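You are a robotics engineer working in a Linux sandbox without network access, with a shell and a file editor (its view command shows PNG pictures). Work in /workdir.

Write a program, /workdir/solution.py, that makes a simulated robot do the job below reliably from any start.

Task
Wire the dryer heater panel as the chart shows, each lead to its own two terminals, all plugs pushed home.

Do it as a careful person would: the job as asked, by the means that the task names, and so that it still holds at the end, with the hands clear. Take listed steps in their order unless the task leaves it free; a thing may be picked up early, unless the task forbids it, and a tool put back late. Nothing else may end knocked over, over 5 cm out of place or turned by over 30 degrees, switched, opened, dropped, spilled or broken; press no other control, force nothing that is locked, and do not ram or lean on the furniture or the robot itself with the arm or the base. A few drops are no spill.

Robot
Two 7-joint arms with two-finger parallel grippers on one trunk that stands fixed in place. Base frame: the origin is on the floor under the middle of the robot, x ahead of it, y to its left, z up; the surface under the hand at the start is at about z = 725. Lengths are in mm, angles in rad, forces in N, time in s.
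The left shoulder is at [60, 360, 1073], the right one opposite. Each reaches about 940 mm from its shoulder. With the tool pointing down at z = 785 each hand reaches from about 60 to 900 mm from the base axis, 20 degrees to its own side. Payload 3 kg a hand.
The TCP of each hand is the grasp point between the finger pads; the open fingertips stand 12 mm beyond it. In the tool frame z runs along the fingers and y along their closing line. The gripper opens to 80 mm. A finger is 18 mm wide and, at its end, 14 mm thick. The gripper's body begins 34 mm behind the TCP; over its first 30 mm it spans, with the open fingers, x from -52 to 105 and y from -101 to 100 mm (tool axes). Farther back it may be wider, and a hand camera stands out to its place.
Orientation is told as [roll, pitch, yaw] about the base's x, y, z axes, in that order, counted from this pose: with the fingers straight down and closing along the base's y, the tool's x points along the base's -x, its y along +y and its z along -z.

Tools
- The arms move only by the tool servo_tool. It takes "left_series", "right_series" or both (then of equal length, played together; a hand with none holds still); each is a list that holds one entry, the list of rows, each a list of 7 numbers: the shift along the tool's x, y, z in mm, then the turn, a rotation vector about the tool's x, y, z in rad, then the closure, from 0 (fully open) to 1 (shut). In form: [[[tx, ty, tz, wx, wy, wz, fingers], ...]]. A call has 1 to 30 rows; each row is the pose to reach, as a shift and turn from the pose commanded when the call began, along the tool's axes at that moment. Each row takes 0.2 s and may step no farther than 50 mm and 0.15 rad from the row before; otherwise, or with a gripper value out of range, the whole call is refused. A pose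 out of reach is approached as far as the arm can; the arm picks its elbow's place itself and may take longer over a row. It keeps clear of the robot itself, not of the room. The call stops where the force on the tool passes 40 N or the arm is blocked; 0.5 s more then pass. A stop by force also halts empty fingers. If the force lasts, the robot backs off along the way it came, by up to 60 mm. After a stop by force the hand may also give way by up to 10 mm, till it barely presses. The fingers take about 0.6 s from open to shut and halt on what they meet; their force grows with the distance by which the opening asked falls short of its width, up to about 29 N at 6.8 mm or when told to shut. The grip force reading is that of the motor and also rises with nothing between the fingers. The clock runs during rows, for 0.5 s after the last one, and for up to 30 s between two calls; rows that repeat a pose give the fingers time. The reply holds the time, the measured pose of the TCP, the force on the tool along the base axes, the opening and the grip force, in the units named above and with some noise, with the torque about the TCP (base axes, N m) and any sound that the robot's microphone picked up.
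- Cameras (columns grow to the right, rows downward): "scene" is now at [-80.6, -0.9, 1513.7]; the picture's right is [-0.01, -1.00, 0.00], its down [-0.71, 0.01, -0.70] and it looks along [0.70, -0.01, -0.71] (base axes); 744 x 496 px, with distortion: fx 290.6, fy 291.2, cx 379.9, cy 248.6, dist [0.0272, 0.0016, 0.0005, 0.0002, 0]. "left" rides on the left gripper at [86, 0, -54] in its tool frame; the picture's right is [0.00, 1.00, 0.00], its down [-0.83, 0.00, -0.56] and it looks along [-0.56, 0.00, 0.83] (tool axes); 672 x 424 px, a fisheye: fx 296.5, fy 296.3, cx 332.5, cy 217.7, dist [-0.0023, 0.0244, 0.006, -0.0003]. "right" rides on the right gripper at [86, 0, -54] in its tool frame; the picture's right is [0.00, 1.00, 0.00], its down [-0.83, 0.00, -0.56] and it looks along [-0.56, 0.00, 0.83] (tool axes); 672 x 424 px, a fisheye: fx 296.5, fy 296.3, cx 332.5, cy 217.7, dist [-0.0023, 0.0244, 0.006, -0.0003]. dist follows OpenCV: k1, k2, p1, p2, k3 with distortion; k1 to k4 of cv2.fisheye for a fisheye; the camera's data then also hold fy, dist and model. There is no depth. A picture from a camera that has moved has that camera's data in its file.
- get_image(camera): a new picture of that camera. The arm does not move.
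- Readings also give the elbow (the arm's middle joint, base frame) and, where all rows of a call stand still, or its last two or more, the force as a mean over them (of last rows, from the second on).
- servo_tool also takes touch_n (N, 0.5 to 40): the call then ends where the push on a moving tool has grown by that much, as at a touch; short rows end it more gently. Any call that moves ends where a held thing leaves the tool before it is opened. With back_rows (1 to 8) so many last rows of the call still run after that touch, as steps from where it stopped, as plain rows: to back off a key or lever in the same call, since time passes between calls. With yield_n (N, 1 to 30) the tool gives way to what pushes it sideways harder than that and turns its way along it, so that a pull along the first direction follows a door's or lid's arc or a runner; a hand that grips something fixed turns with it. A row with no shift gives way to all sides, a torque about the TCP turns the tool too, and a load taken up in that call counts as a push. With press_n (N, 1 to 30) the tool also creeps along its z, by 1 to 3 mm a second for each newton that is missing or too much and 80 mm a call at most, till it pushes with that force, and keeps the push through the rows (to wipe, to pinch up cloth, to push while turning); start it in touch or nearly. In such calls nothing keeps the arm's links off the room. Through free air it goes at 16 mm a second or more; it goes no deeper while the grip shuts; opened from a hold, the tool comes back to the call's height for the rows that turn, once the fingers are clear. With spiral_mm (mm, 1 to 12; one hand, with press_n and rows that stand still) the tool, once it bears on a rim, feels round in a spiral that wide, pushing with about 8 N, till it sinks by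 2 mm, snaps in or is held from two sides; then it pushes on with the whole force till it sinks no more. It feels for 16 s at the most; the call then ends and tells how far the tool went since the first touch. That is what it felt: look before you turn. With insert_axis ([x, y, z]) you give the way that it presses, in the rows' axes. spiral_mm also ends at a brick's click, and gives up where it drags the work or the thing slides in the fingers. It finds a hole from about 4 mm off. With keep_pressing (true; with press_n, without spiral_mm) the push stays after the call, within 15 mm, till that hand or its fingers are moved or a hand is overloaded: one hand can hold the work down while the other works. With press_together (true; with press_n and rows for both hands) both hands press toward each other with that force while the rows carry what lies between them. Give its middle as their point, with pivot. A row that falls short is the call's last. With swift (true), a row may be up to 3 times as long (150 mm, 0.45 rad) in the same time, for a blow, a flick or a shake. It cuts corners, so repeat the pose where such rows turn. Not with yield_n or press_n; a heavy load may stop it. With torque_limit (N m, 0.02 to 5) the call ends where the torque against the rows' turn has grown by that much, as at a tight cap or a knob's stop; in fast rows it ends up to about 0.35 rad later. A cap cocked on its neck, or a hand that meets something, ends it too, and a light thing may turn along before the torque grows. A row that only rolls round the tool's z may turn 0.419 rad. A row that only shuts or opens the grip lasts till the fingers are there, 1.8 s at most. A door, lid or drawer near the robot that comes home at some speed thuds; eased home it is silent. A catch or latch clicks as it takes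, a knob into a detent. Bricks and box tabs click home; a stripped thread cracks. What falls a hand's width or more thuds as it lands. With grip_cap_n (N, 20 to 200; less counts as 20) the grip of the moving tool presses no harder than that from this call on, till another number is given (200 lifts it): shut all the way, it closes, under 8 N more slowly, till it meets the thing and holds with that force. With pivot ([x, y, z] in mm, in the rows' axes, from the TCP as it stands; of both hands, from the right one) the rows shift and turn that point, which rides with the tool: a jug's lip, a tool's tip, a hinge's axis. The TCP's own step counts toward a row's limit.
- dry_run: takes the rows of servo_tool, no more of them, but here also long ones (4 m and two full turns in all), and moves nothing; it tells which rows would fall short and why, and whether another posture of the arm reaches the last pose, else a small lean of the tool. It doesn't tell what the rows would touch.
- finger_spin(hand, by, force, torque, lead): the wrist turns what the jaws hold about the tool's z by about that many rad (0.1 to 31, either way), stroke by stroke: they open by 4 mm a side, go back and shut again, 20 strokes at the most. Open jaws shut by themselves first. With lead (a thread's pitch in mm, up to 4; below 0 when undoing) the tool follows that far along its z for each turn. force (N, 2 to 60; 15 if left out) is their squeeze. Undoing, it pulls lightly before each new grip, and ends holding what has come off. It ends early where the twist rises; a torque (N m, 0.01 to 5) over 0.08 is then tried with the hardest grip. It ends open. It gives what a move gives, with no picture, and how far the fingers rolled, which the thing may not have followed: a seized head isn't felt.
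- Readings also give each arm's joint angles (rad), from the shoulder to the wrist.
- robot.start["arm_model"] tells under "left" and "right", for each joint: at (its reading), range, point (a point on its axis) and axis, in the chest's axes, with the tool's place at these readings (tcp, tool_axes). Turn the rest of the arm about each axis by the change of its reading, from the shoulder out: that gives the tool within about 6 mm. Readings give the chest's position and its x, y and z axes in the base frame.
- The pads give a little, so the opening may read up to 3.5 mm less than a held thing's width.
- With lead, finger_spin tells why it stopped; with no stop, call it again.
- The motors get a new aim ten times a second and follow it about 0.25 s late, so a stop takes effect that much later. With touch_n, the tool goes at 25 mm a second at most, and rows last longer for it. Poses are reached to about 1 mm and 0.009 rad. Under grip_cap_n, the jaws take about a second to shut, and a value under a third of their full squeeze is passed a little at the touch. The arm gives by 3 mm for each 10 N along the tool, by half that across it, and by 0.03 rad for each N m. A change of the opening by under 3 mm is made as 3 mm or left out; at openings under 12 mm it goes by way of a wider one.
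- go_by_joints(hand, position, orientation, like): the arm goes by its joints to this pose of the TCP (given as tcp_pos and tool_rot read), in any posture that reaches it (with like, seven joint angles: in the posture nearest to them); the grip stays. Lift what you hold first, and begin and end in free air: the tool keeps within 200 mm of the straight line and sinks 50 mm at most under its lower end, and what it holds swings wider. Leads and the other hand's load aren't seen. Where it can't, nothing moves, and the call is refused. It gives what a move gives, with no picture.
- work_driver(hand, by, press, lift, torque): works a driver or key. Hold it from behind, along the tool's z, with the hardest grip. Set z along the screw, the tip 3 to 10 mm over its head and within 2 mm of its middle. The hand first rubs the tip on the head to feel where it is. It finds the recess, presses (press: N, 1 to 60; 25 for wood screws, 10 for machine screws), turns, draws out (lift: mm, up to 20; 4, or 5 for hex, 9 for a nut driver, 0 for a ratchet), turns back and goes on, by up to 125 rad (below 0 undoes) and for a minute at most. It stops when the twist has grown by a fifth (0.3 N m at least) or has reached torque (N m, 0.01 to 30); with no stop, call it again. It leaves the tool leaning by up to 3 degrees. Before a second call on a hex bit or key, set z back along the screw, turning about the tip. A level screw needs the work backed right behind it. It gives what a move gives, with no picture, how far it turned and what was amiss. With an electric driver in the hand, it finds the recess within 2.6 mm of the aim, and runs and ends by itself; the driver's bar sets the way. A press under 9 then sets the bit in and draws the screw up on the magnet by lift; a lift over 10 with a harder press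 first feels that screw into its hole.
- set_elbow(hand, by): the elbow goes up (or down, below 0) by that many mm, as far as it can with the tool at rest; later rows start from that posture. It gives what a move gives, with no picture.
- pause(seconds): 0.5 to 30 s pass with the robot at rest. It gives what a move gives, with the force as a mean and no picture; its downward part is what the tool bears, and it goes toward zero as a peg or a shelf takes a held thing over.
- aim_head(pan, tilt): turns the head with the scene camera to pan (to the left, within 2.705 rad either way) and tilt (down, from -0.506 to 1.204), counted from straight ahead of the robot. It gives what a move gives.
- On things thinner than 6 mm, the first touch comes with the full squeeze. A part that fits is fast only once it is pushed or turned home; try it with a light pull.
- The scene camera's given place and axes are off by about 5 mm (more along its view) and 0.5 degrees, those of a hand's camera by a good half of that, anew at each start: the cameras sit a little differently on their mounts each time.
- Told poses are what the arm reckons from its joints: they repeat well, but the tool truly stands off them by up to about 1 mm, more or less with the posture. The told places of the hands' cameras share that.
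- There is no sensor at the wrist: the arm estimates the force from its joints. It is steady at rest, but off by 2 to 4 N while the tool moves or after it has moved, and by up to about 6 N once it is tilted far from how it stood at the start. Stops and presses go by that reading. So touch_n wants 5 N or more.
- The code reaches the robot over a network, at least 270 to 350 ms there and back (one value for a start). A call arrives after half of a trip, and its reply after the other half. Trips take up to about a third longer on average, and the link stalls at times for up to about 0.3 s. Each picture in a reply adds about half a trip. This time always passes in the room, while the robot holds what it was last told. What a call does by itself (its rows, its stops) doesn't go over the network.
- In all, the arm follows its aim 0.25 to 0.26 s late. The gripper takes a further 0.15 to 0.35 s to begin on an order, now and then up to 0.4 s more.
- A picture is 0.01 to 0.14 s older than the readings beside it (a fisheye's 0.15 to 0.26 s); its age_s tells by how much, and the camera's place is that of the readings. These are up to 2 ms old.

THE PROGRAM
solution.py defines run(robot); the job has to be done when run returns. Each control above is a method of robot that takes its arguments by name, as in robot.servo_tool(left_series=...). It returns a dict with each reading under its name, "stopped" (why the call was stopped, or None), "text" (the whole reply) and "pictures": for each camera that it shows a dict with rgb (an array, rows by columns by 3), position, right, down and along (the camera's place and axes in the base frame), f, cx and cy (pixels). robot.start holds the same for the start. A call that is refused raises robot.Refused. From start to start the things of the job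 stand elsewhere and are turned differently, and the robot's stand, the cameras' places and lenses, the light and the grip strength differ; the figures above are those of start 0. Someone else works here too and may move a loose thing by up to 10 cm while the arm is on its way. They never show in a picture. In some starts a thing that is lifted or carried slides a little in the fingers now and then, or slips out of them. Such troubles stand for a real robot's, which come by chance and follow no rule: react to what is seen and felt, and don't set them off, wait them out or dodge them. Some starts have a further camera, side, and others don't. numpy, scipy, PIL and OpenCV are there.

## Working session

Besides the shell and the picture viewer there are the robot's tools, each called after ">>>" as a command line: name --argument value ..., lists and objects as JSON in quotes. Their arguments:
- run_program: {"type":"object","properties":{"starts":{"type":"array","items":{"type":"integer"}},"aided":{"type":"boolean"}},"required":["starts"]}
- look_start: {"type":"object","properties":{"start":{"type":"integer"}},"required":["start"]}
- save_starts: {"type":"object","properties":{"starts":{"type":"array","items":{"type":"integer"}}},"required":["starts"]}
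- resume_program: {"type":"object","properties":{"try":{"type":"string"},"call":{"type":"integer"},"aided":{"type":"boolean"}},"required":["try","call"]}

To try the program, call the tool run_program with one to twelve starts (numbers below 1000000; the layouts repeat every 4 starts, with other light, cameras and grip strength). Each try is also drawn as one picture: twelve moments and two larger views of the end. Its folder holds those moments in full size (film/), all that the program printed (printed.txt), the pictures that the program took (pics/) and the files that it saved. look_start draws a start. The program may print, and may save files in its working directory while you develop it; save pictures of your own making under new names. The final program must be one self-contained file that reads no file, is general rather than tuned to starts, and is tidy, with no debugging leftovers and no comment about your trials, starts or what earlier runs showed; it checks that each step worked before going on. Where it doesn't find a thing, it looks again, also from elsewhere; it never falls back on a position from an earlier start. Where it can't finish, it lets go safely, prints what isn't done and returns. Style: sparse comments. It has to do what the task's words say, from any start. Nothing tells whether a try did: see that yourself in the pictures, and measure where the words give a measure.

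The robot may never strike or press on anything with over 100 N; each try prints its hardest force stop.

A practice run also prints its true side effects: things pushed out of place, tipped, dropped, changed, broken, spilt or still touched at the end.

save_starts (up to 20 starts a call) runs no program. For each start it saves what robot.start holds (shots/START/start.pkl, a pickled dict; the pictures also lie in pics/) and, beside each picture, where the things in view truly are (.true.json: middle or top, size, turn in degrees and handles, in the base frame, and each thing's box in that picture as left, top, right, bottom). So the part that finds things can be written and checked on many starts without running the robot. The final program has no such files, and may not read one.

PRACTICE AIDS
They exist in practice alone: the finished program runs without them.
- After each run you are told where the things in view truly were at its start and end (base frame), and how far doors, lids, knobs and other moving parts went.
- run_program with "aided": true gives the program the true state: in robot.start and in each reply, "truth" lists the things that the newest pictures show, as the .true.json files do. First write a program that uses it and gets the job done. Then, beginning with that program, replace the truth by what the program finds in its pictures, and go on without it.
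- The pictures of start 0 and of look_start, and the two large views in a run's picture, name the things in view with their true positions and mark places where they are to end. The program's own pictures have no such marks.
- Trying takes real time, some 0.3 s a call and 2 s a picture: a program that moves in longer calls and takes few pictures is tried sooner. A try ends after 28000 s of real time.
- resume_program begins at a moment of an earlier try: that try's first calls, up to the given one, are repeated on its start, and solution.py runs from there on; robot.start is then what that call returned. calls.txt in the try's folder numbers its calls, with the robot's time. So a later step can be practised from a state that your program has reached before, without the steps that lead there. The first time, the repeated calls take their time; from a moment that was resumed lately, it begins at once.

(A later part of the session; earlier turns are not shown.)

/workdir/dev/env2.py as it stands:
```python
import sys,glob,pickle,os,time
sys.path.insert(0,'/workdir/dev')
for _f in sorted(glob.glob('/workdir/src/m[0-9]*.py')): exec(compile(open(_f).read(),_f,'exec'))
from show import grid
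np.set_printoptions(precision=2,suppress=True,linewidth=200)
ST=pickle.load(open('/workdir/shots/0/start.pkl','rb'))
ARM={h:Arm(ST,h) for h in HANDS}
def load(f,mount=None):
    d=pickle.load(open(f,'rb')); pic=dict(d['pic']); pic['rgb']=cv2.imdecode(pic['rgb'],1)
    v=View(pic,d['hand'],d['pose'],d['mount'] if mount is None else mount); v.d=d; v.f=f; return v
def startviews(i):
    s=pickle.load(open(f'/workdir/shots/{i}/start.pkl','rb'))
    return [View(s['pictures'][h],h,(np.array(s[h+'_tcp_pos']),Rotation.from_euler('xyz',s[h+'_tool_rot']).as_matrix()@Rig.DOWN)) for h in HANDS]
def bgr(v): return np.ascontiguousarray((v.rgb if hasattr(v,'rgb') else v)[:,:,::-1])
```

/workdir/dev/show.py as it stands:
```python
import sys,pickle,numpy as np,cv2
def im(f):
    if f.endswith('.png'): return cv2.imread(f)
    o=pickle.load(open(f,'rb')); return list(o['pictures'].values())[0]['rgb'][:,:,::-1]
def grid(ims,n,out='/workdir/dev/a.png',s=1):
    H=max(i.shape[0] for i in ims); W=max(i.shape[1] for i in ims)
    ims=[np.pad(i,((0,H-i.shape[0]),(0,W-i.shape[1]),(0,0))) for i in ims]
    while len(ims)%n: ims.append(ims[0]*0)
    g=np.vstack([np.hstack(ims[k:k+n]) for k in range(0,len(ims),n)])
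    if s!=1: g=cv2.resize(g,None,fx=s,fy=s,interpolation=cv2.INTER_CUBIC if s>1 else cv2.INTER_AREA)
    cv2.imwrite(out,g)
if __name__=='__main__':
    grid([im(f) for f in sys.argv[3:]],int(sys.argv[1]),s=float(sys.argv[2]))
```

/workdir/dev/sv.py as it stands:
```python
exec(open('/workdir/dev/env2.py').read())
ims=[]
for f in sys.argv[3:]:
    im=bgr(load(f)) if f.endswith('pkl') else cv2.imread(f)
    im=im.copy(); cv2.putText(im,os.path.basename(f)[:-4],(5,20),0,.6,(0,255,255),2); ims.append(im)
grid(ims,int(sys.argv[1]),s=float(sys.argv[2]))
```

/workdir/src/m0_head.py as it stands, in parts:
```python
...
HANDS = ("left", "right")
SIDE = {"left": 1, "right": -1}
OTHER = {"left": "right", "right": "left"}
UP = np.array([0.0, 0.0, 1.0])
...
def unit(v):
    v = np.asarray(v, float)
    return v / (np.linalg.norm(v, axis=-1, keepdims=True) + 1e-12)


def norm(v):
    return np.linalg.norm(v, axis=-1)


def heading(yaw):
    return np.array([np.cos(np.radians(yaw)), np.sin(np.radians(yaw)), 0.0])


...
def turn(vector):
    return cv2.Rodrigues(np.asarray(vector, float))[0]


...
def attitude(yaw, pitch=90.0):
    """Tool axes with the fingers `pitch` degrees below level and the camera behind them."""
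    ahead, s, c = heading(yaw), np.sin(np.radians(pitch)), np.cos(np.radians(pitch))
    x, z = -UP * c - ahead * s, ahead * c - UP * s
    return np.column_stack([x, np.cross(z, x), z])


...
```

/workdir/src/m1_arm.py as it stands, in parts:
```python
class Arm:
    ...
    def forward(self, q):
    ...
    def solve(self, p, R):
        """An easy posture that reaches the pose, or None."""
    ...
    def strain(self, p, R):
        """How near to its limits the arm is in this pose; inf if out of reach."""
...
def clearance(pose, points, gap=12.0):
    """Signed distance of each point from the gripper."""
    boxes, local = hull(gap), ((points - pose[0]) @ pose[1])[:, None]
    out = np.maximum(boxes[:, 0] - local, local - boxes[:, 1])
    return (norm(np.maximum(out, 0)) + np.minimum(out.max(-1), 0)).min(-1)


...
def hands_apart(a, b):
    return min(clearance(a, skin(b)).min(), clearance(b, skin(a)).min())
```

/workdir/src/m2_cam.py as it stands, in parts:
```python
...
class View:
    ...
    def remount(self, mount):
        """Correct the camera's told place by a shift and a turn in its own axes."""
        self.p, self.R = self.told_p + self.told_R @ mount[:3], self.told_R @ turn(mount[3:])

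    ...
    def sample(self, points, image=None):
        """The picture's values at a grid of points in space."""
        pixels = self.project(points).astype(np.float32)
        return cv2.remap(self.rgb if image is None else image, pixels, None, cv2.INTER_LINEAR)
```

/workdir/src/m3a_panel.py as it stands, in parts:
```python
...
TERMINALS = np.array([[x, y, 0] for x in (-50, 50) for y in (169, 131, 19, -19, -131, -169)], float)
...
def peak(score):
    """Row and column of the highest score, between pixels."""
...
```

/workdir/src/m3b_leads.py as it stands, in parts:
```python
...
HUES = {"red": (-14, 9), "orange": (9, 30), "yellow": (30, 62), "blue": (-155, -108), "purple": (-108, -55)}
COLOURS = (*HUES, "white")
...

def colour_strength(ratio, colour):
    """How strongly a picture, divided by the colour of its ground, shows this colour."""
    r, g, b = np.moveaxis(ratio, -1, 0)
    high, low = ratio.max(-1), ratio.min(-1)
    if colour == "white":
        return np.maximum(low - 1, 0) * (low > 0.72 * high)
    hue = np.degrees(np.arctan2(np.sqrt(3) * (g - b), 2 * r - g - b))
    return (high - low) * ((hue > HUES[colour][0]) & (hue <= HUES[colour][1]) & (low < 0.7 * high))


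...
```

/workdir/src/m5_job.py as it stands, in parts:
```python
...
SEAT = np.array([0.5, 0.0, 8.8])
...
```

View /workdir/runs/017_start2/film.png

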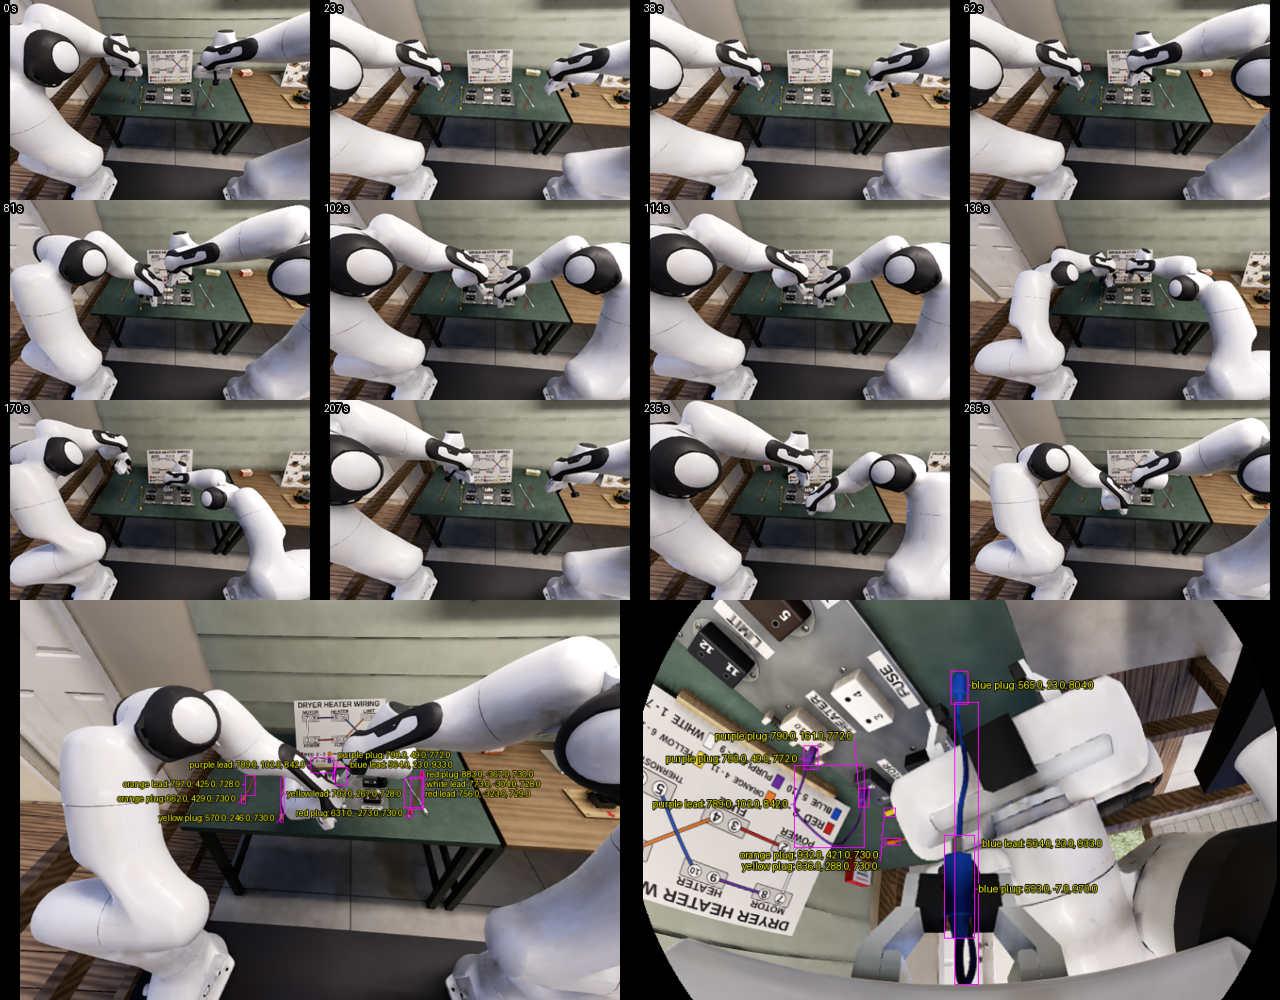

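```bash
cd /workdir && cat > dev/t2.py <<'E'
exec(open('/workdir/dev/env2.py').read())
def seg(a,b,n=12): return a+(b-a)*np.linspace(0,1,n)[:,None]
def links(h,pose):
    q=ARM[h].solve(*pose); tcp,R,P,A=ARM[h].forward(q); top=tcp-R[:,2]*207
    return np.r_[seg(P[3],P[4]),seg(P[4],top),seg(top,P[6])],q
stage=np.array([568,29,795.])
def station(hand,back,up,facing,pitch):
    yaw=-facing*SIDE[hand]; return stage-heading(yaw)*back+UP*up,attitude(yaw,pitch)
for taker in HANDS:
  holder=OTHER[taker]
  for tf in (85,75):
    yaw=-tf*SIDE[taker]; ahead,left=heading(yaw),heading(yaw+90)
    R=turn(ahead*np.radians(10)*SIDE[taker])@attitude(yaw,64)
    for hs,dz in (((42,185,65,64),9),((42,185,80,64),9),((42,185,90,64),9),((42,185,100,64),9),((50,194,65,90),-10),((50,194,90,90),-10),((50,170,90,90),-10),((50,170,100,90),-10)):
        T=(stage+UP*dz-R@SEAT-left*11*SIDE[taker],R); H=station(holder,*hs)
        L,q=links(taker,T); _,qh=links(holder,H)
        print(taker,tf,hs,'links',round(clearance(H,L).min()),'apart',round(hands_apart(T,H)),'q6 taker %.2f holder %.2f'%(q[5],qh[5]),'strain %.2f'%ARM[holder].strain(*H))
E
python3 dev/t2.py
```

```text
left 85 (42, 185, 65, 64) links 88 apart 40 q6 taker -0.05 holder 0.37 strain 0.03
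left 85 (42, 185, 80, 64) links 95 apart 48 q6 taker -0.05 holder 0.53 strain 0.02
left 85 (42, 185, 90, 64) links 99 apart 51 q6 taker -0.05 holder 0.65 strain 0.02
left 85 (42, 185, 100, 64) links 103 apart 50 q6 taker -0.05 holder 0.76 strain 0.01
left 85 (50, 194, 65, 90) links 100 apart 40 q6 taker -0.08 holder 0.93 strain 0.01
left 85 (50, 194, 90, 90) links 110 apart 57 q6 taker -0.08 holder 0.95 strain 0.01
left 85 (50, 170, 90, 90) links 99 apart 47 q6 taker -0.08 holder 0.89 strain 0.01
left 85 (50, 170, 100, 90) links 101 apart 47 q6 taker -0.08 holder 0.91 strain 0.01
left 75 (42, 185, 65, 64) links 83 apart 22 q6 taker -0.13 holder 0.37 strain 0.03
left 75 (42, 185, 80, 64) links 90 apart 44 q6 taker -0.13 holder 0.53 strain 0.02
left 75 (42, 185, 90, 64) links 95 apart 48 q6 taker -0.13 holder 0.65 strain 0.02
left 75 (42, 185, 100, 64) links 99 apart 51 q6 taker -0.13 holder 0.76 strain 0.01
left 75 (50, 194, 65, 90) links 86 apart 24 q6 taker -0.16 holder 0.93 strain 0.01
left 75 (50, 194, 90, 90) links 108 apart 55 q6 taker -0.16 holder 0.95 strain 0.01
left 75 (50, 170, 90, 90) links 97 apart 44 q6 taker -0.16 holder 0.89 strain 0.01
left 75 (50, 170, 100, 90) links 99 apart 47 q6 taker -0.16 holder 0.91 strain 0.01
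right 85 (42, 185, 65, 64) links 88 apart 40 q6 taker -0.02 holder 0.41 strain 0.03
right 85 (42, 185, 80, 64) links 95 apart 48 q6 taker -0.02 holder 0.58 strain 0.03
right 85 (42, 185, 90, 64) links 99 apart 51 q6 taker -0.02 holder 0.69 strain 0.02
right 85 (42, 185, 100, 64) links 103 apart 50 q6 taker -0.02 holder 0.80 strain 0.02
right 85 (50, 194, 65, 90) links 100 apart 40 q6 taker -0.05 holder 0.89 strain 0.01
right 85 (50, 194, 90, 90) links 110 apart 57 q6 taker -0.05 holder 0.91 strain 0.00
right 85 (50, 170, 90, 90) links 99 apart 47 q6 taker -0.05 holder 0.85 strain 0.01
right 85 (50, 170, 100, 90) links 101 apart 47 q6 taker -0.05 holder 0.86 strain 0.01
right 75 (42, 185, 65, 64) links 83 apart 22 q6 taker -0.09 holder 0.41 strain 0.03
right 75 (42, 185, 80, 64) links 90 apart 44 q6 taker -0.09 holder 0.58 strain 0.03
right 75 (42, 185, 90, 64) links 95 apart 48 q6 taker -0.09 holder 0.69 strain 0.02
right 75 (42, 185, 100, 64) links 99 apart 51 q6 taker -0.09 holder 0.80 strain 0.02
right 75 (50, 194, 65, 90) links 86 apart 24 q6 taker -0.12 holder 0.89 strain 0.01
right 75 (50, 194, 90, 90) links 108 apart 55 q6 taker -0.12 holder 0.91 strain 0.00
right 75 (50, 170, 90, 90) links 97 apart 44 q6 taker -0.12 holder 0.85 strain 0.01
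right 75 (50, 170, 100, 90) links 99 apart 47 q6 taker -0.12 holder 0.86 strain 0.01
```

```bash
cd /workdir && cat > src/m3c_plug.py <<'E'
# -------------------------------------------------------------------- plugs

PIN, NOSE = 9.0, 21.0
PROFILE = ([-12.01, -12, 12, 21, 40], [0, 5.8, 5.8, 2.2, 1.6])


def upright_scores(view, guess, half, pitch):
    """A patch facing the camera, how much each of its points looks like the middle of an upright plug,
    and the patch's colours over those of its ground."""
    sight = unit(guess - view.p)
    across = unit(np.cross(UP, sight))
    up = np.cross(sight, across)
    rows, columns = np.arange(-22, 30, pitch), np.arange(-13, 13.01, pitch)
    heights = np.arange(-12, 40, 0.5)[:, None, None]
    radii = np.interp(heights, *PROFILE)
    inside = radii - np.hypot(columns, (rows[:, None] - heights * up[2]) / max(abs(sight[2]), 0.1))
    shape = cv2.blur(np.float32(inside.max(0) > 0), (3, 3))

    pad = int(round(half / pitch))
    a, b = (np.r_[v[0] + pitch * np.arange(-pad, len(v) + pad)] for v in (rows, columns))
    grid = guess + a[:, None, None] * up + b[None, :, None] * across
    patch = view.sample(grid)
    skip = int(round(1.5 / pitch))
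    ground = cv2.resize(cv2.medianBlur(patch[::skip, ::skip].copy(), 25), patch.shape[1::-1])
    ratio = (patch + np.float32(6)) / (ground + np.float32(6))
    change = np.log(ratio)
    shade = change.mean(-1)
    contrast = np.tanh(2.5 * np.hypot(norm(change - shade[..., None]), 0.6 * shade))
    scores = cv2.matchTemplate(np.float32(contrast), shape, cv2.TM_CCOEFF_NORMED)
    return scores, up, across, ratio, contrast, shape
E
cat > dev/t3.py <<'E'
exec(open('/workdir/dev/env2.py').read())
fs=sorted(glob.glob('/workdir/runs/016_start*/v*_hang.pkl'))
ims=[];E=[]
last=None
for f in fs:
    v=load(f)
    if v.d['gap']<70: continue
    key=(f.split('/')[3],v.hand,v.d['note'])
    if key==last: continue
    last=key
    st=np.array([568,29,795.])
    T=[t for t in v.d['truth'] if t['name']==v.d['note']+' plug']
    t=np.array(min(T,key=lambda t:t['centre'][2])['centre'],float) if T else st
    sc,up,ac,ratio,con,shape=upright_scores(v,st,40,1.0)
    at=peak(sc)-40; p=st+at[0]*up+at[1]*ac
    p=v.p+unit(p-v.p)*norm(t-v.p)
    s2,up,ac,ratio,con2,shape=upright_scores(v,p,10,0.4)
    at=(peak(s2)-25)*.4; p2=p+at[0]*up+at[1]*ac
    body=ratio[25+45:25+75,25+24:25+41].reshape(-1,3).mean(0); r,g,b=body
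    print(key,'%.2f %.2f'%(sc.max(),s2.max()),'err up %.1f across %.1f'%((p2-t)@up,(p2-t)@ac),body,'hue %.0f'%np.degrees(np.arctan2(np.sqrt(3)*(g-b),2*r-g-b)))
    ims.append(cv2.resize(np.uint8(np.dstack([con]*3)*255),(150,190))); ims.append(cv2.resize(np.uint8(np.dstack([con2]*3)*255),(150,190)))
grid(ims,10,s=.85)
E
python3 dev/t3.py
```

```text
('016_start0', 'left', 'purple') 0.93 0.93 err up 0.1 across -1.8 [0.42 0.14 0.71] hue -91
('016_start1', 'left', 'purple') 0.94 0.92 err up -0.9 across -0.6 [0.2  0.08 0.34] hue -94
('016_start1', 'right', 'purple') 0.75 0.78 err up -0.5 across 0.2 [1.4  0.56 1.87] hue -81
('016_start1', 'right', 'blue') 0.88 0.89 err up -1.1 across 0.0 [0.31 0.65 1.63] hue -134
('016_start1', 'left', 'blue') 0.94 0.91 err up -1.2 across 0.4 [0.08 0.13 0.42] hue -127
('016_start2', 'left', 'purple') 0.93 0.92 err up 0.7 across 0.4 [0.31 0.12 0.64] hue -99
('016_start2', 'right', 'purple') 0.82 0.83 err up 0.8 across -0.5 [1.11 0.4  1.25] hue -69
('016_start2', 'right', 'blue') 0.90 0.88 err up -1.2 across -0.9 [0.29 0.61 1.52] hue -134
('016_start2', 'left', 'blue') 0.94 0.92 err up 0.6 across 0.2 [0.1  0.18 0.6 ] hue -129
('016_start3', 'left', 'purple') 0.95 0.93 err up -0.5 across 0.6 [0.25 0.1  0.49] hue -97
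('016_start3', 'right', 'purple') 0.90 0.92 err up 0.1 across -0.4 [1.25 0.44 1.54] hue -74
('016_start3', 'right', 'blue') 0.84 0.85 err up -0.8 across -0.9 [0.31 0.65 1.59] hue -135
('016_start3', 'left', 'blue') 0.86 0.84 err up 0.0 across 0.4 [0.08 0.15 0.49] hue -129
('016_start3', 'right', 'orange') 0.80 0.80 err up 0.1 across -0.9 [2.92 1.02 0.33] hue 15
('016_start3', 'left', 'orange') 0.87 0.87 err up -0.1 across 0.8 [0.69 0.24 0.09] hue 14
('016_start3', 'right', 'yellow') 0.80 0.78 err up -0.7 across -0.7 [3.21 2.11 0.51] hue 36
('016_start3', 'left', 'yellow') 0.85 0.83 err up -1.0 across 0.7 [0.74 0.56 0.11] hue 44
('016_start3', 'left', 'red') 0.93 0.92 err up 0.3 across 0.3 [0.55 0.08 0.09] hue -1
('016_start3', 'right', 'red') 0.84 0.88 err up -0.0 across 0.4 [2.58 0.34 0.29] hue 1
('016_start3', 'left', 'white') 0.72 0.71 err up -14.2 across 7.0 [0.88 0.83 0.98] hue -104
```

View /workdir/dev/a.png

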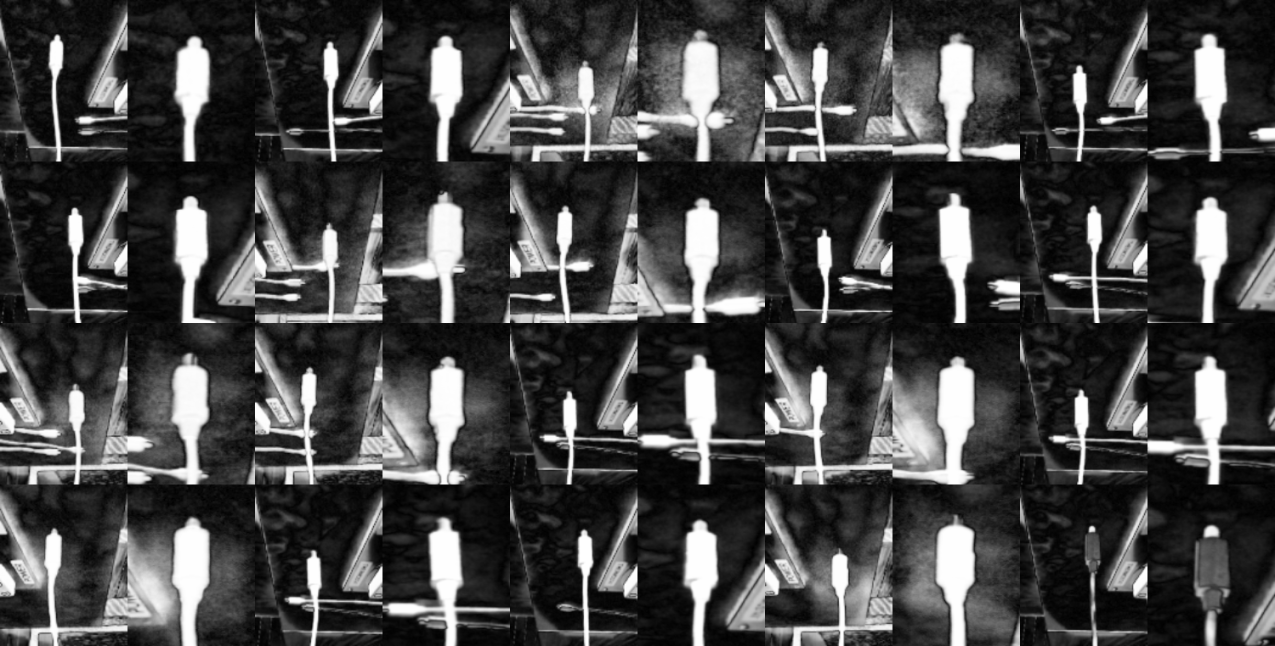

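```bash
cd /workdir && ls runs/012_start0 | tr '\n' ' '; python3 dev/sv.py 2 1.0 $(ls runs/012_start0/*chart.pkl) $(ls runs/012_start1/*chart.pkl | head -1) $(ls runs/012_start14/*chart.pkl | tail -1); python3 - <<'E'
import json,glob
for i in range(8):
    for f in sorted(glob.glob(f'/workdir/shots/{i}/pics/*true.json')):
        d=json.load(open(f)); L=d if isinstance(d,list) else d.get('things',d)
        print(i,[ (t['name'],t.get('centre'),t.get('size')) for t in L if 'plug' not in t['name'] and 'lead' not in t['name']]) if 'left' in f else None
E
```

```text
calls.txt film film.png pics printed.txt solution.py v0003_left_s0.pkl v0005_left_s1.pkl v0007_left_s2.pkl v0009_left_s3.pkl v0011_left_chart.pkl v0013_left_leads.pkl v0016_right_s0.pkl v0018_right_s1.pkl v0020_right_s2.pkl v0022_right_s3.pkl v0024_right_chart.pkl v0026_right_leads.pkl 0 []
1 []
2 []
3 []
4 []
5 []
6 []
7 []
```

View /workdir/dev/a.png

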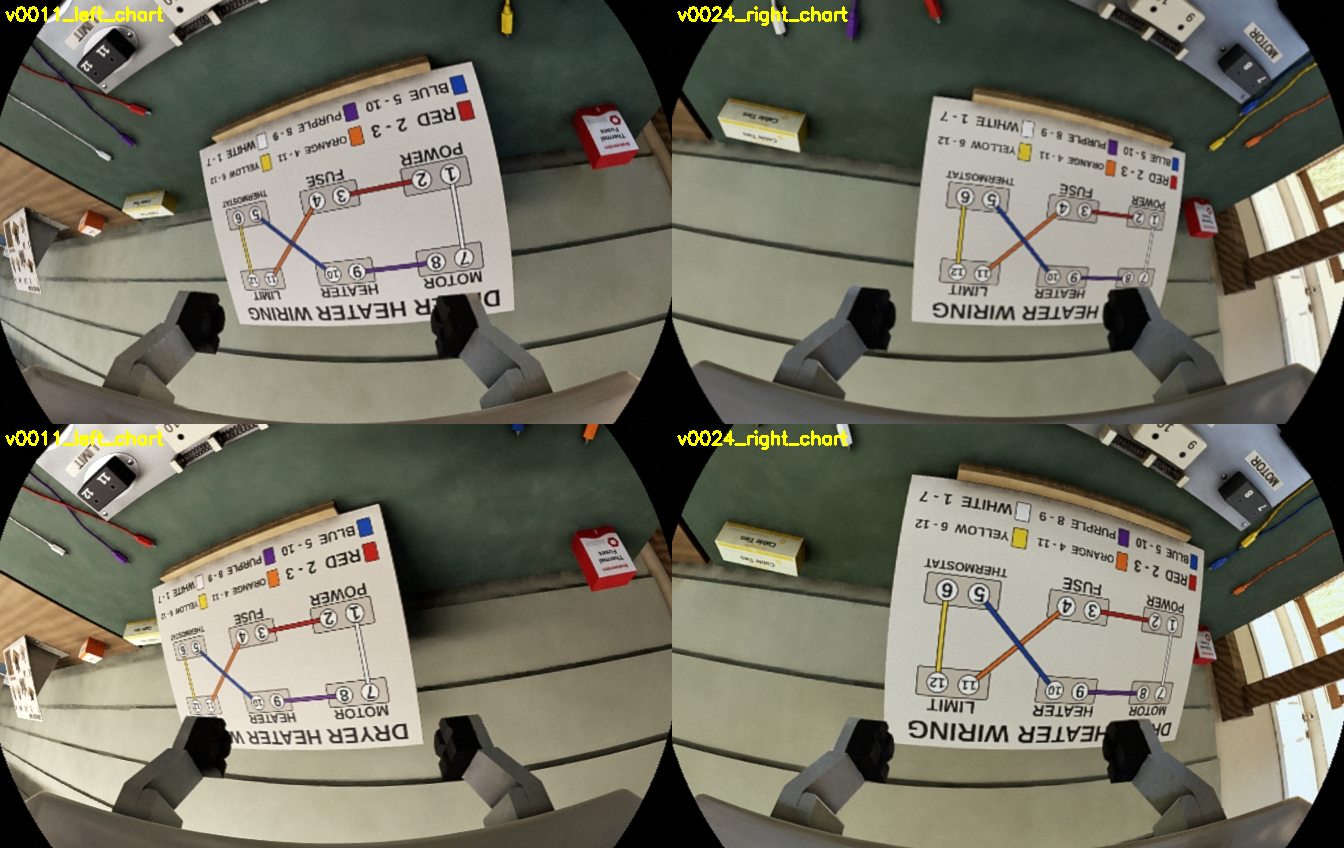

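```bash
cd /workdir && cat > dev/t4.py <<'E'
exec(open('/workdir/dev/env2.py').read())
ims=[]
for K in (0,1,2,3):
  c,yaw,m=pickle.load(open(f'/workdir/dev/cal{K}.pkl','rb'))
  for f in sorted(glob.glob(f'/workdir/runs/012_start{K}/*chart.pkl'))[:2 if K<2 else 1]:
    v=load(f); v.remount(m[v.hand])
    lean=np.radians(15); up=np.array([np.sin(lean),0,np.cos(lean)])
    g=np.array([1020,30,860.])+np.arange(170,-170,-.8)[:,None,None]*up+np.arange(260,-260,-.8)[None,:,None]*np.array([0,1.,0])
    ims.append(bgr(v.sample(g)))
grid(ims,2,s=1)
E
python3 dev/t4.py
```

```text
(no output)
```

View /workdir/dev/a.png

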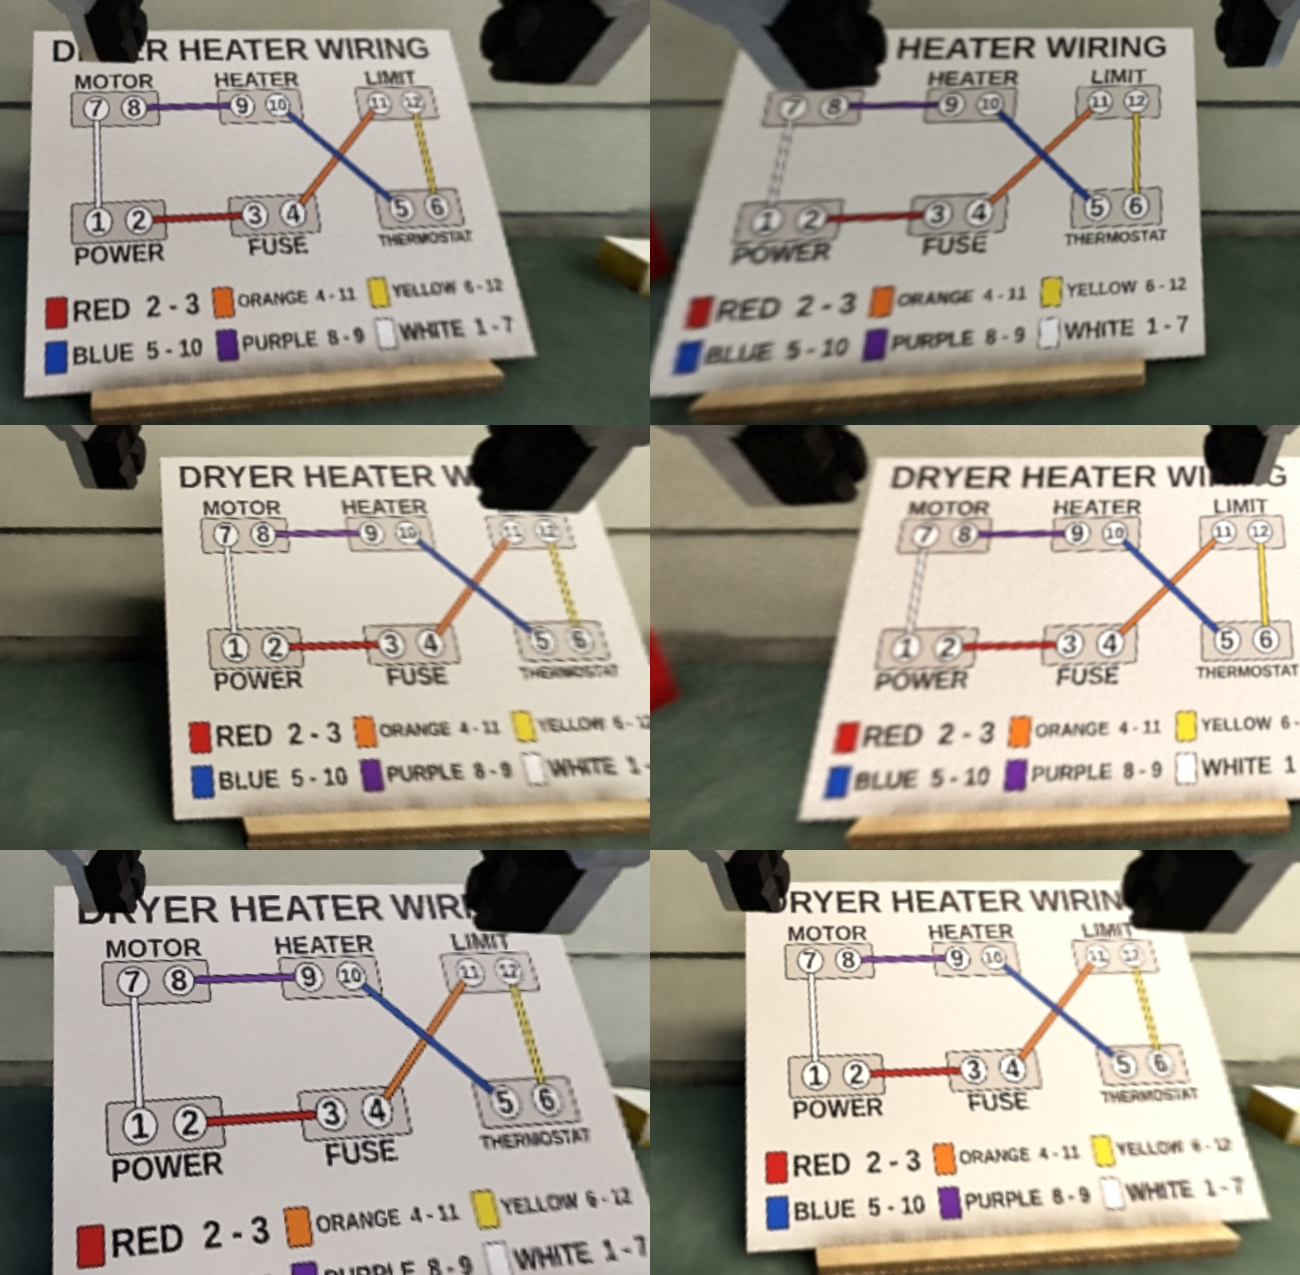

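```bash
cd /workdir && cat > src/m3d_chart.py <<'E'
# -------------------------------------------------------------------- chart

def diagram_terminals(flat):
    """Where the twelve terminals are drawn in an upright picture of the chart, or None."""
    shade = flat.max(-1).astype(np.float32) + 1
    shade = np.clip(shade / cv2.blur(ndimage.grey_closing(shade, 45), (21, 21)), 0.72, 1)
    scores = []
    for size in (0.8, 0.9, 1.0, 1.12, 1.25):
        v, u = np.mgrid[-round(17 * size):round(17 * size) + 1, -round(38 * size):round(38 * size) + 1] / size
        r = np.hypot(np.abs(u) - 14.5, v)
        shape = np.select([r < 6, r < 9.5, (np.abs(u) < 32) & (np.abs(v) < 14)], [0.4, 1, 0], 1)
        padded = np.pad(shade, [(n // 2,) * 2 for n in shape.shape], "edge")
        scores.append(cv2.matchTemplate(padded, cv2.blur(np.float32(shape), (2, 2)), cv2.TM_CCOEFF_NORMED))
    score = np.max(scores, 0)
    peaks = np.argwhere((score == ndimage.maximum_filter(score, (25, 55))) & (score > 0.3))
    peaks = peaks[np.argsort(-score[tuple(peaks.T)])][:9, ::-1].astype(float)
    pattern = -TERMINALS[:, 1::-1]
    blocks = (pattern[::2] + pattern[1::2]) / 2
    for six in itertools.combinations(peaks, 6):
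        rows = np.array(sorted(six, key=lambda p: -p[1])).reshape(2, 3, 2)
        spots = np.concatenate([row[np.argsort(row[:, 0])] for row in rows])
        warp = cv2.findHomography(blocks, spots)[0]
        if warp is not None and norm(cv2.perspectiveTransform(blocks[None], warp)[0] - spots).max() < 3:
            drawn = cv2.perspectiveTransform(pattern[None], warp)[0]
            if np.all(np.abs(norm(drawn[::2] - drawn[1::2]) - 30) < 12):
                return drawn
    return None


def read_chart(view, middle):
    """The two terminals of each colour, from the lines of the chart's diagram; None if unclear."""
    up = np.array([0.6, 0, 0.8])
    flat = view.sample(middle + np.arange(200, -200, -1)[:, None, None] * up
                       + np.arange(330, -330, -1)[None, :, None] * heading(90))
    drawn = diagram_terminals(flat)
    if drawn is None:
        return None
    paper = cv2.blur(ndimage.grey_closing(flat, (45, 45, 1)), (21, 21))
    ratio = flat / (paper + np.float32(1))
    angles = np.radians(np.arange(0, 360, 4))
    rays = np.c_[np.cos(angles), np.sin(angles)][:, None] * np.linspace(0.45, 1.1, 10)[:, None]
    leaving = np.zeros((12, len(COLOURS)))
    for i, spot in enumerate(drawn):
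        around = cv2.remap(ratio, np.float32(spot + rays * norm(spot - drawn[i ^ 1])), None, cv2.INTER_LINEAR)
        toward = rays[:, 0] @ unit(drawn[i ^ 1] - spot) > 0.3
        for k, colour in enumerate(HUES):
            strength = colour_strength(around[~toward], colour, 0.85)
            leaving[i, k] = np.percentile(strength, 25, axis=1).max()
    terminals, slots = optimize.linear_sum_assignment(np.repeat(leaving, 2, 1), maximize=True)
    read_chart.info = flat, drawn, leaving
    if np.sort(leaving[terminals, slots // 2])[2] < 0.1 or leaving[terminals[slots >= 10]].max() > 0.1:
        return None
    return {colour: tuple(terminals[slots // 2 == k].tolist()) for k, colour in enumerate(COLOURS)}


E
sed -i 's/def colour_strength(ratio, colour):/def colour_strength(ratio, colour, palest=0.7):/; s/(low < 0.7 \* high))/(low < palest * high))/' src/m3b_leads.py
cat > dev/t5.py <<'E'
exec(open('/workdir/dev/env2.py').read())
ims=[]
TRUE={'red':(1,2),'orange':(3,10),'yellow':(5,11),'blue':(4,9),'purple':(7,8),'white':(0,6)}
for K in (0,1,2,3,4,5,6,7,9,13,14,18):
  c,yaw,m=pickle.load(open(f'/workdir/dev/cal{K}.pkl','rb'))
  for f in sorted(glob.glob(f'/workdir/runs/012_start{K}/*chart.pkl')):
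    v=load(f); v.remount(m[v.hand]); read_chart.info=None; t=time.time()
    w=read_chart(v,np.array([1020,30,850.]))
    if read_chart.info:
        flat,drawn,L=read_chart.info; im=bgr(flat)
        for p in drawn: cv2.circle(im,tuple(np.int32(p)),11,(0,255,0),1)
        M=np.zeros((12,6),bool)
        for k,cn in enumerate(COLOURS): M[list(TRUE[cn]),k]=1
        print(K,v.hand,w==TRUE,w is None,'min true %.2f max false %.2f'%(L[:,:5][M[:,:5]].min(),L[~M].max()),'%.1fs'%(time.time()-t))
        ims.append(im)
    else: print(K,v.hand,'no diagram')
grid(ims[:12],3,s=.66)
E
python3 dev/t5.py
```

```text
0 left no diagram
0 right no diagram
1 left no diagram
1 right no diagram
2 left no diagram
2 right no diagram
3 left no diagram
3 right no diagram
4 left no diagram
4 right no diagram
5 left no diagram
5 right no diagram
6 left no diagram
6 right no diagram
7 left no diagram
7 right no diagram
9 left no diagram
9 right no diagram
13 left no diagram
13 right no diagram
14 left no diagram
14 right no diagram
18 left no diagram
18 right no diagramTraceback (most recent call last):
  File "/workdir/dev/t5.py", line 17, in <module>
    grid(ims[:12],3,s=.66)
    ~~~~^^^^^^^^^^^^^^^^^^
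  File "/workdir/dev/show.py", line 6, in grid
    H=max(i.shape[0] for i in ims); W=max(i.shape[1] for i in ims)
ValueError: max() iterable argument is empty
```

View /workdir/dev/a.png

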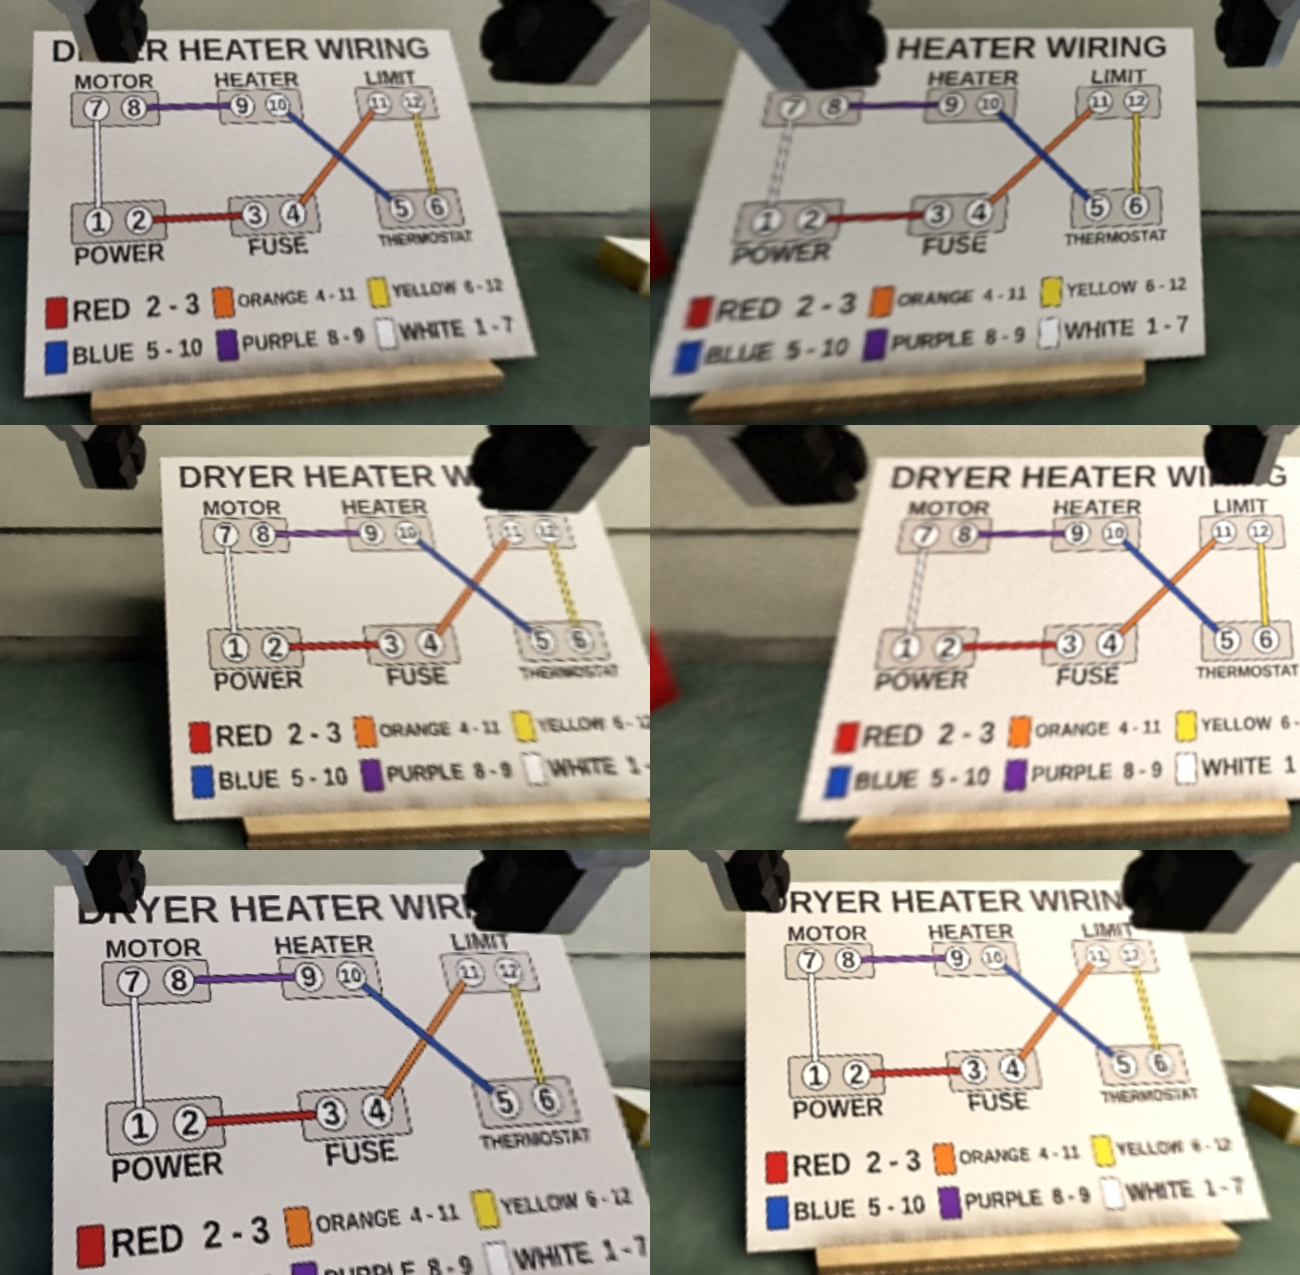

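```bash
cd /workdir && cat > dev/t6.py <<'E'
exec(open('/workdir/dev/env2.py').read())
src=open('/workdir/src/m3d_chart.py').read().replace("    pattern = -TERM","    diagram_terminals.info=shade,score,peaks\n    pattern = -TERM"); exec(src)
ims=[]
for K in (0,1,2):
  c,yaw,m=pickle.load(open(f'/workdir/dev/cal{K}.pkl','rb'))
  for f in sorted(glob.glob(f'/workdir/runs/012_start{K}/*chart.pkl')):
    v=load(f); v.remount(m[v.hand])
    w=read_chart(v,np.array([1020,30,850.]))
    shade,score,peaks=diagram_terminals.info
    im=np.uint8(np.dstack([(shade-.6)/.4*255]*3))
    for p in peaks: cv2.putText(im,'%.2f'%score[int(p[1]),int(p[0])],tuple(np.int32(p)),0,.5,(0,0,255),2)
    ims.append(im)
grid(ims,2,s=1)
E
python3 dev/t6.py
```

```text
(no output)
```

View /workdir/dev/a.png

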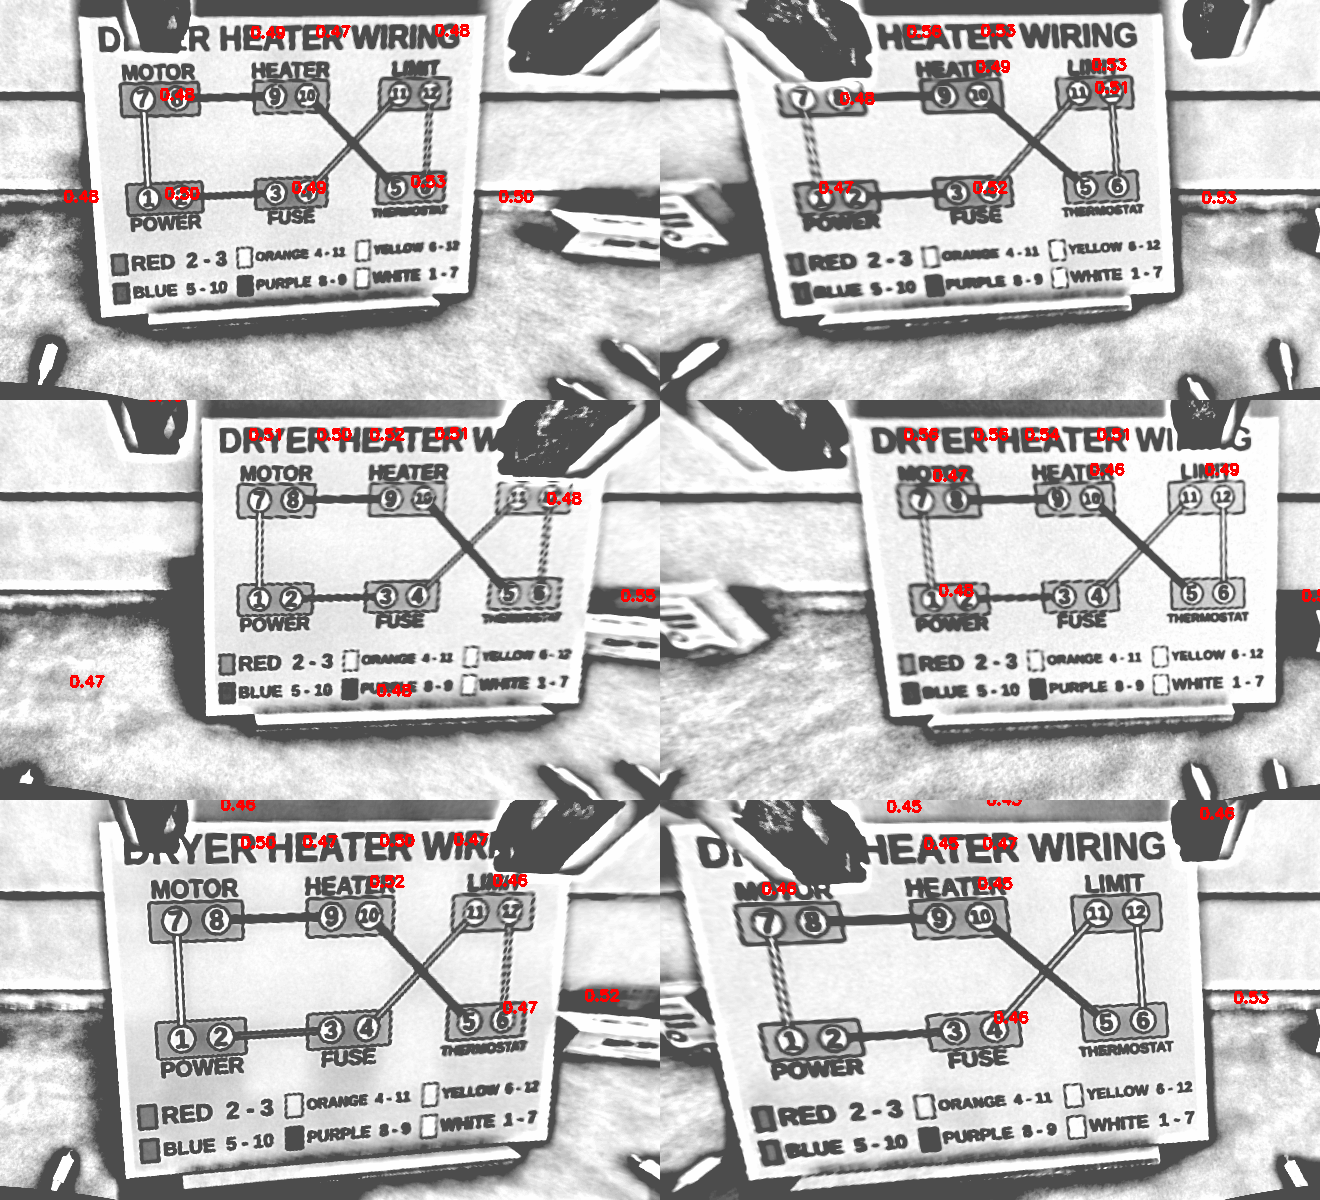

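```bash
cd /workdir && python3 - <<'E'
s=open('src/m3d_chart.py').read()
a=s.index("    for size in"); b=s.index("        padded =")
s=s[:a]+'''    for size in (0.85, 0.92, 1.0, 1.08, 1.17, 1.27):
        v, u = np.mgrid[-round(20 * size):round(20 * size) + 1, -round(43 * size):round(43 * size) + 1] / size
        r, rim = np.hypot(np.abs(u) - 16, v), np.maximum(np.abs(u) - 37, np.abs(v) - 16)
        shape = np.select([r < 7, r < 11, r < 13, rim < -1.5, rim < 1], [0.4, 1, 0.1, 0.45, 0.1], 0.9)
'''+s[b:]
s=s.replace("up = np.array([0.6, 0, 0.8])","up = np.array([0.5, 0, 0.866])").replace("0.72, 1)","0.65, 1)")
open('src/m3d_chart.py','w').write(s)
E
python3 dev/t6.py;  python3 dev/t5.py | tr '\n' ';'; python3 dev/t6.py
```

```text
0 left True False min true 0.28 max false 0.00 0.2s;0 right True False min true 0.17 max false 0.00 0.1s;1 left no diagram;1 right no diagram;2 left no diagram;2 right no diagram;3 left no diagram;3 right no diagram;4 left True False min true 0.29 max false 0.00 0.1s;4 right no diagram;5 left no diagram;5 right no diagram;6 left no diagram;6 right no diagram;7 left True False min true 0.27 max false 0.00 0.1s;7 right no diagram;9 left True False min true 0.23 max false 0.00 0.1s;9 right no diagram;13 left no diagram;13 right no diagram;14 left no diagram;14 right no diagram;18 left no diagram;18 right no diagram;
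```

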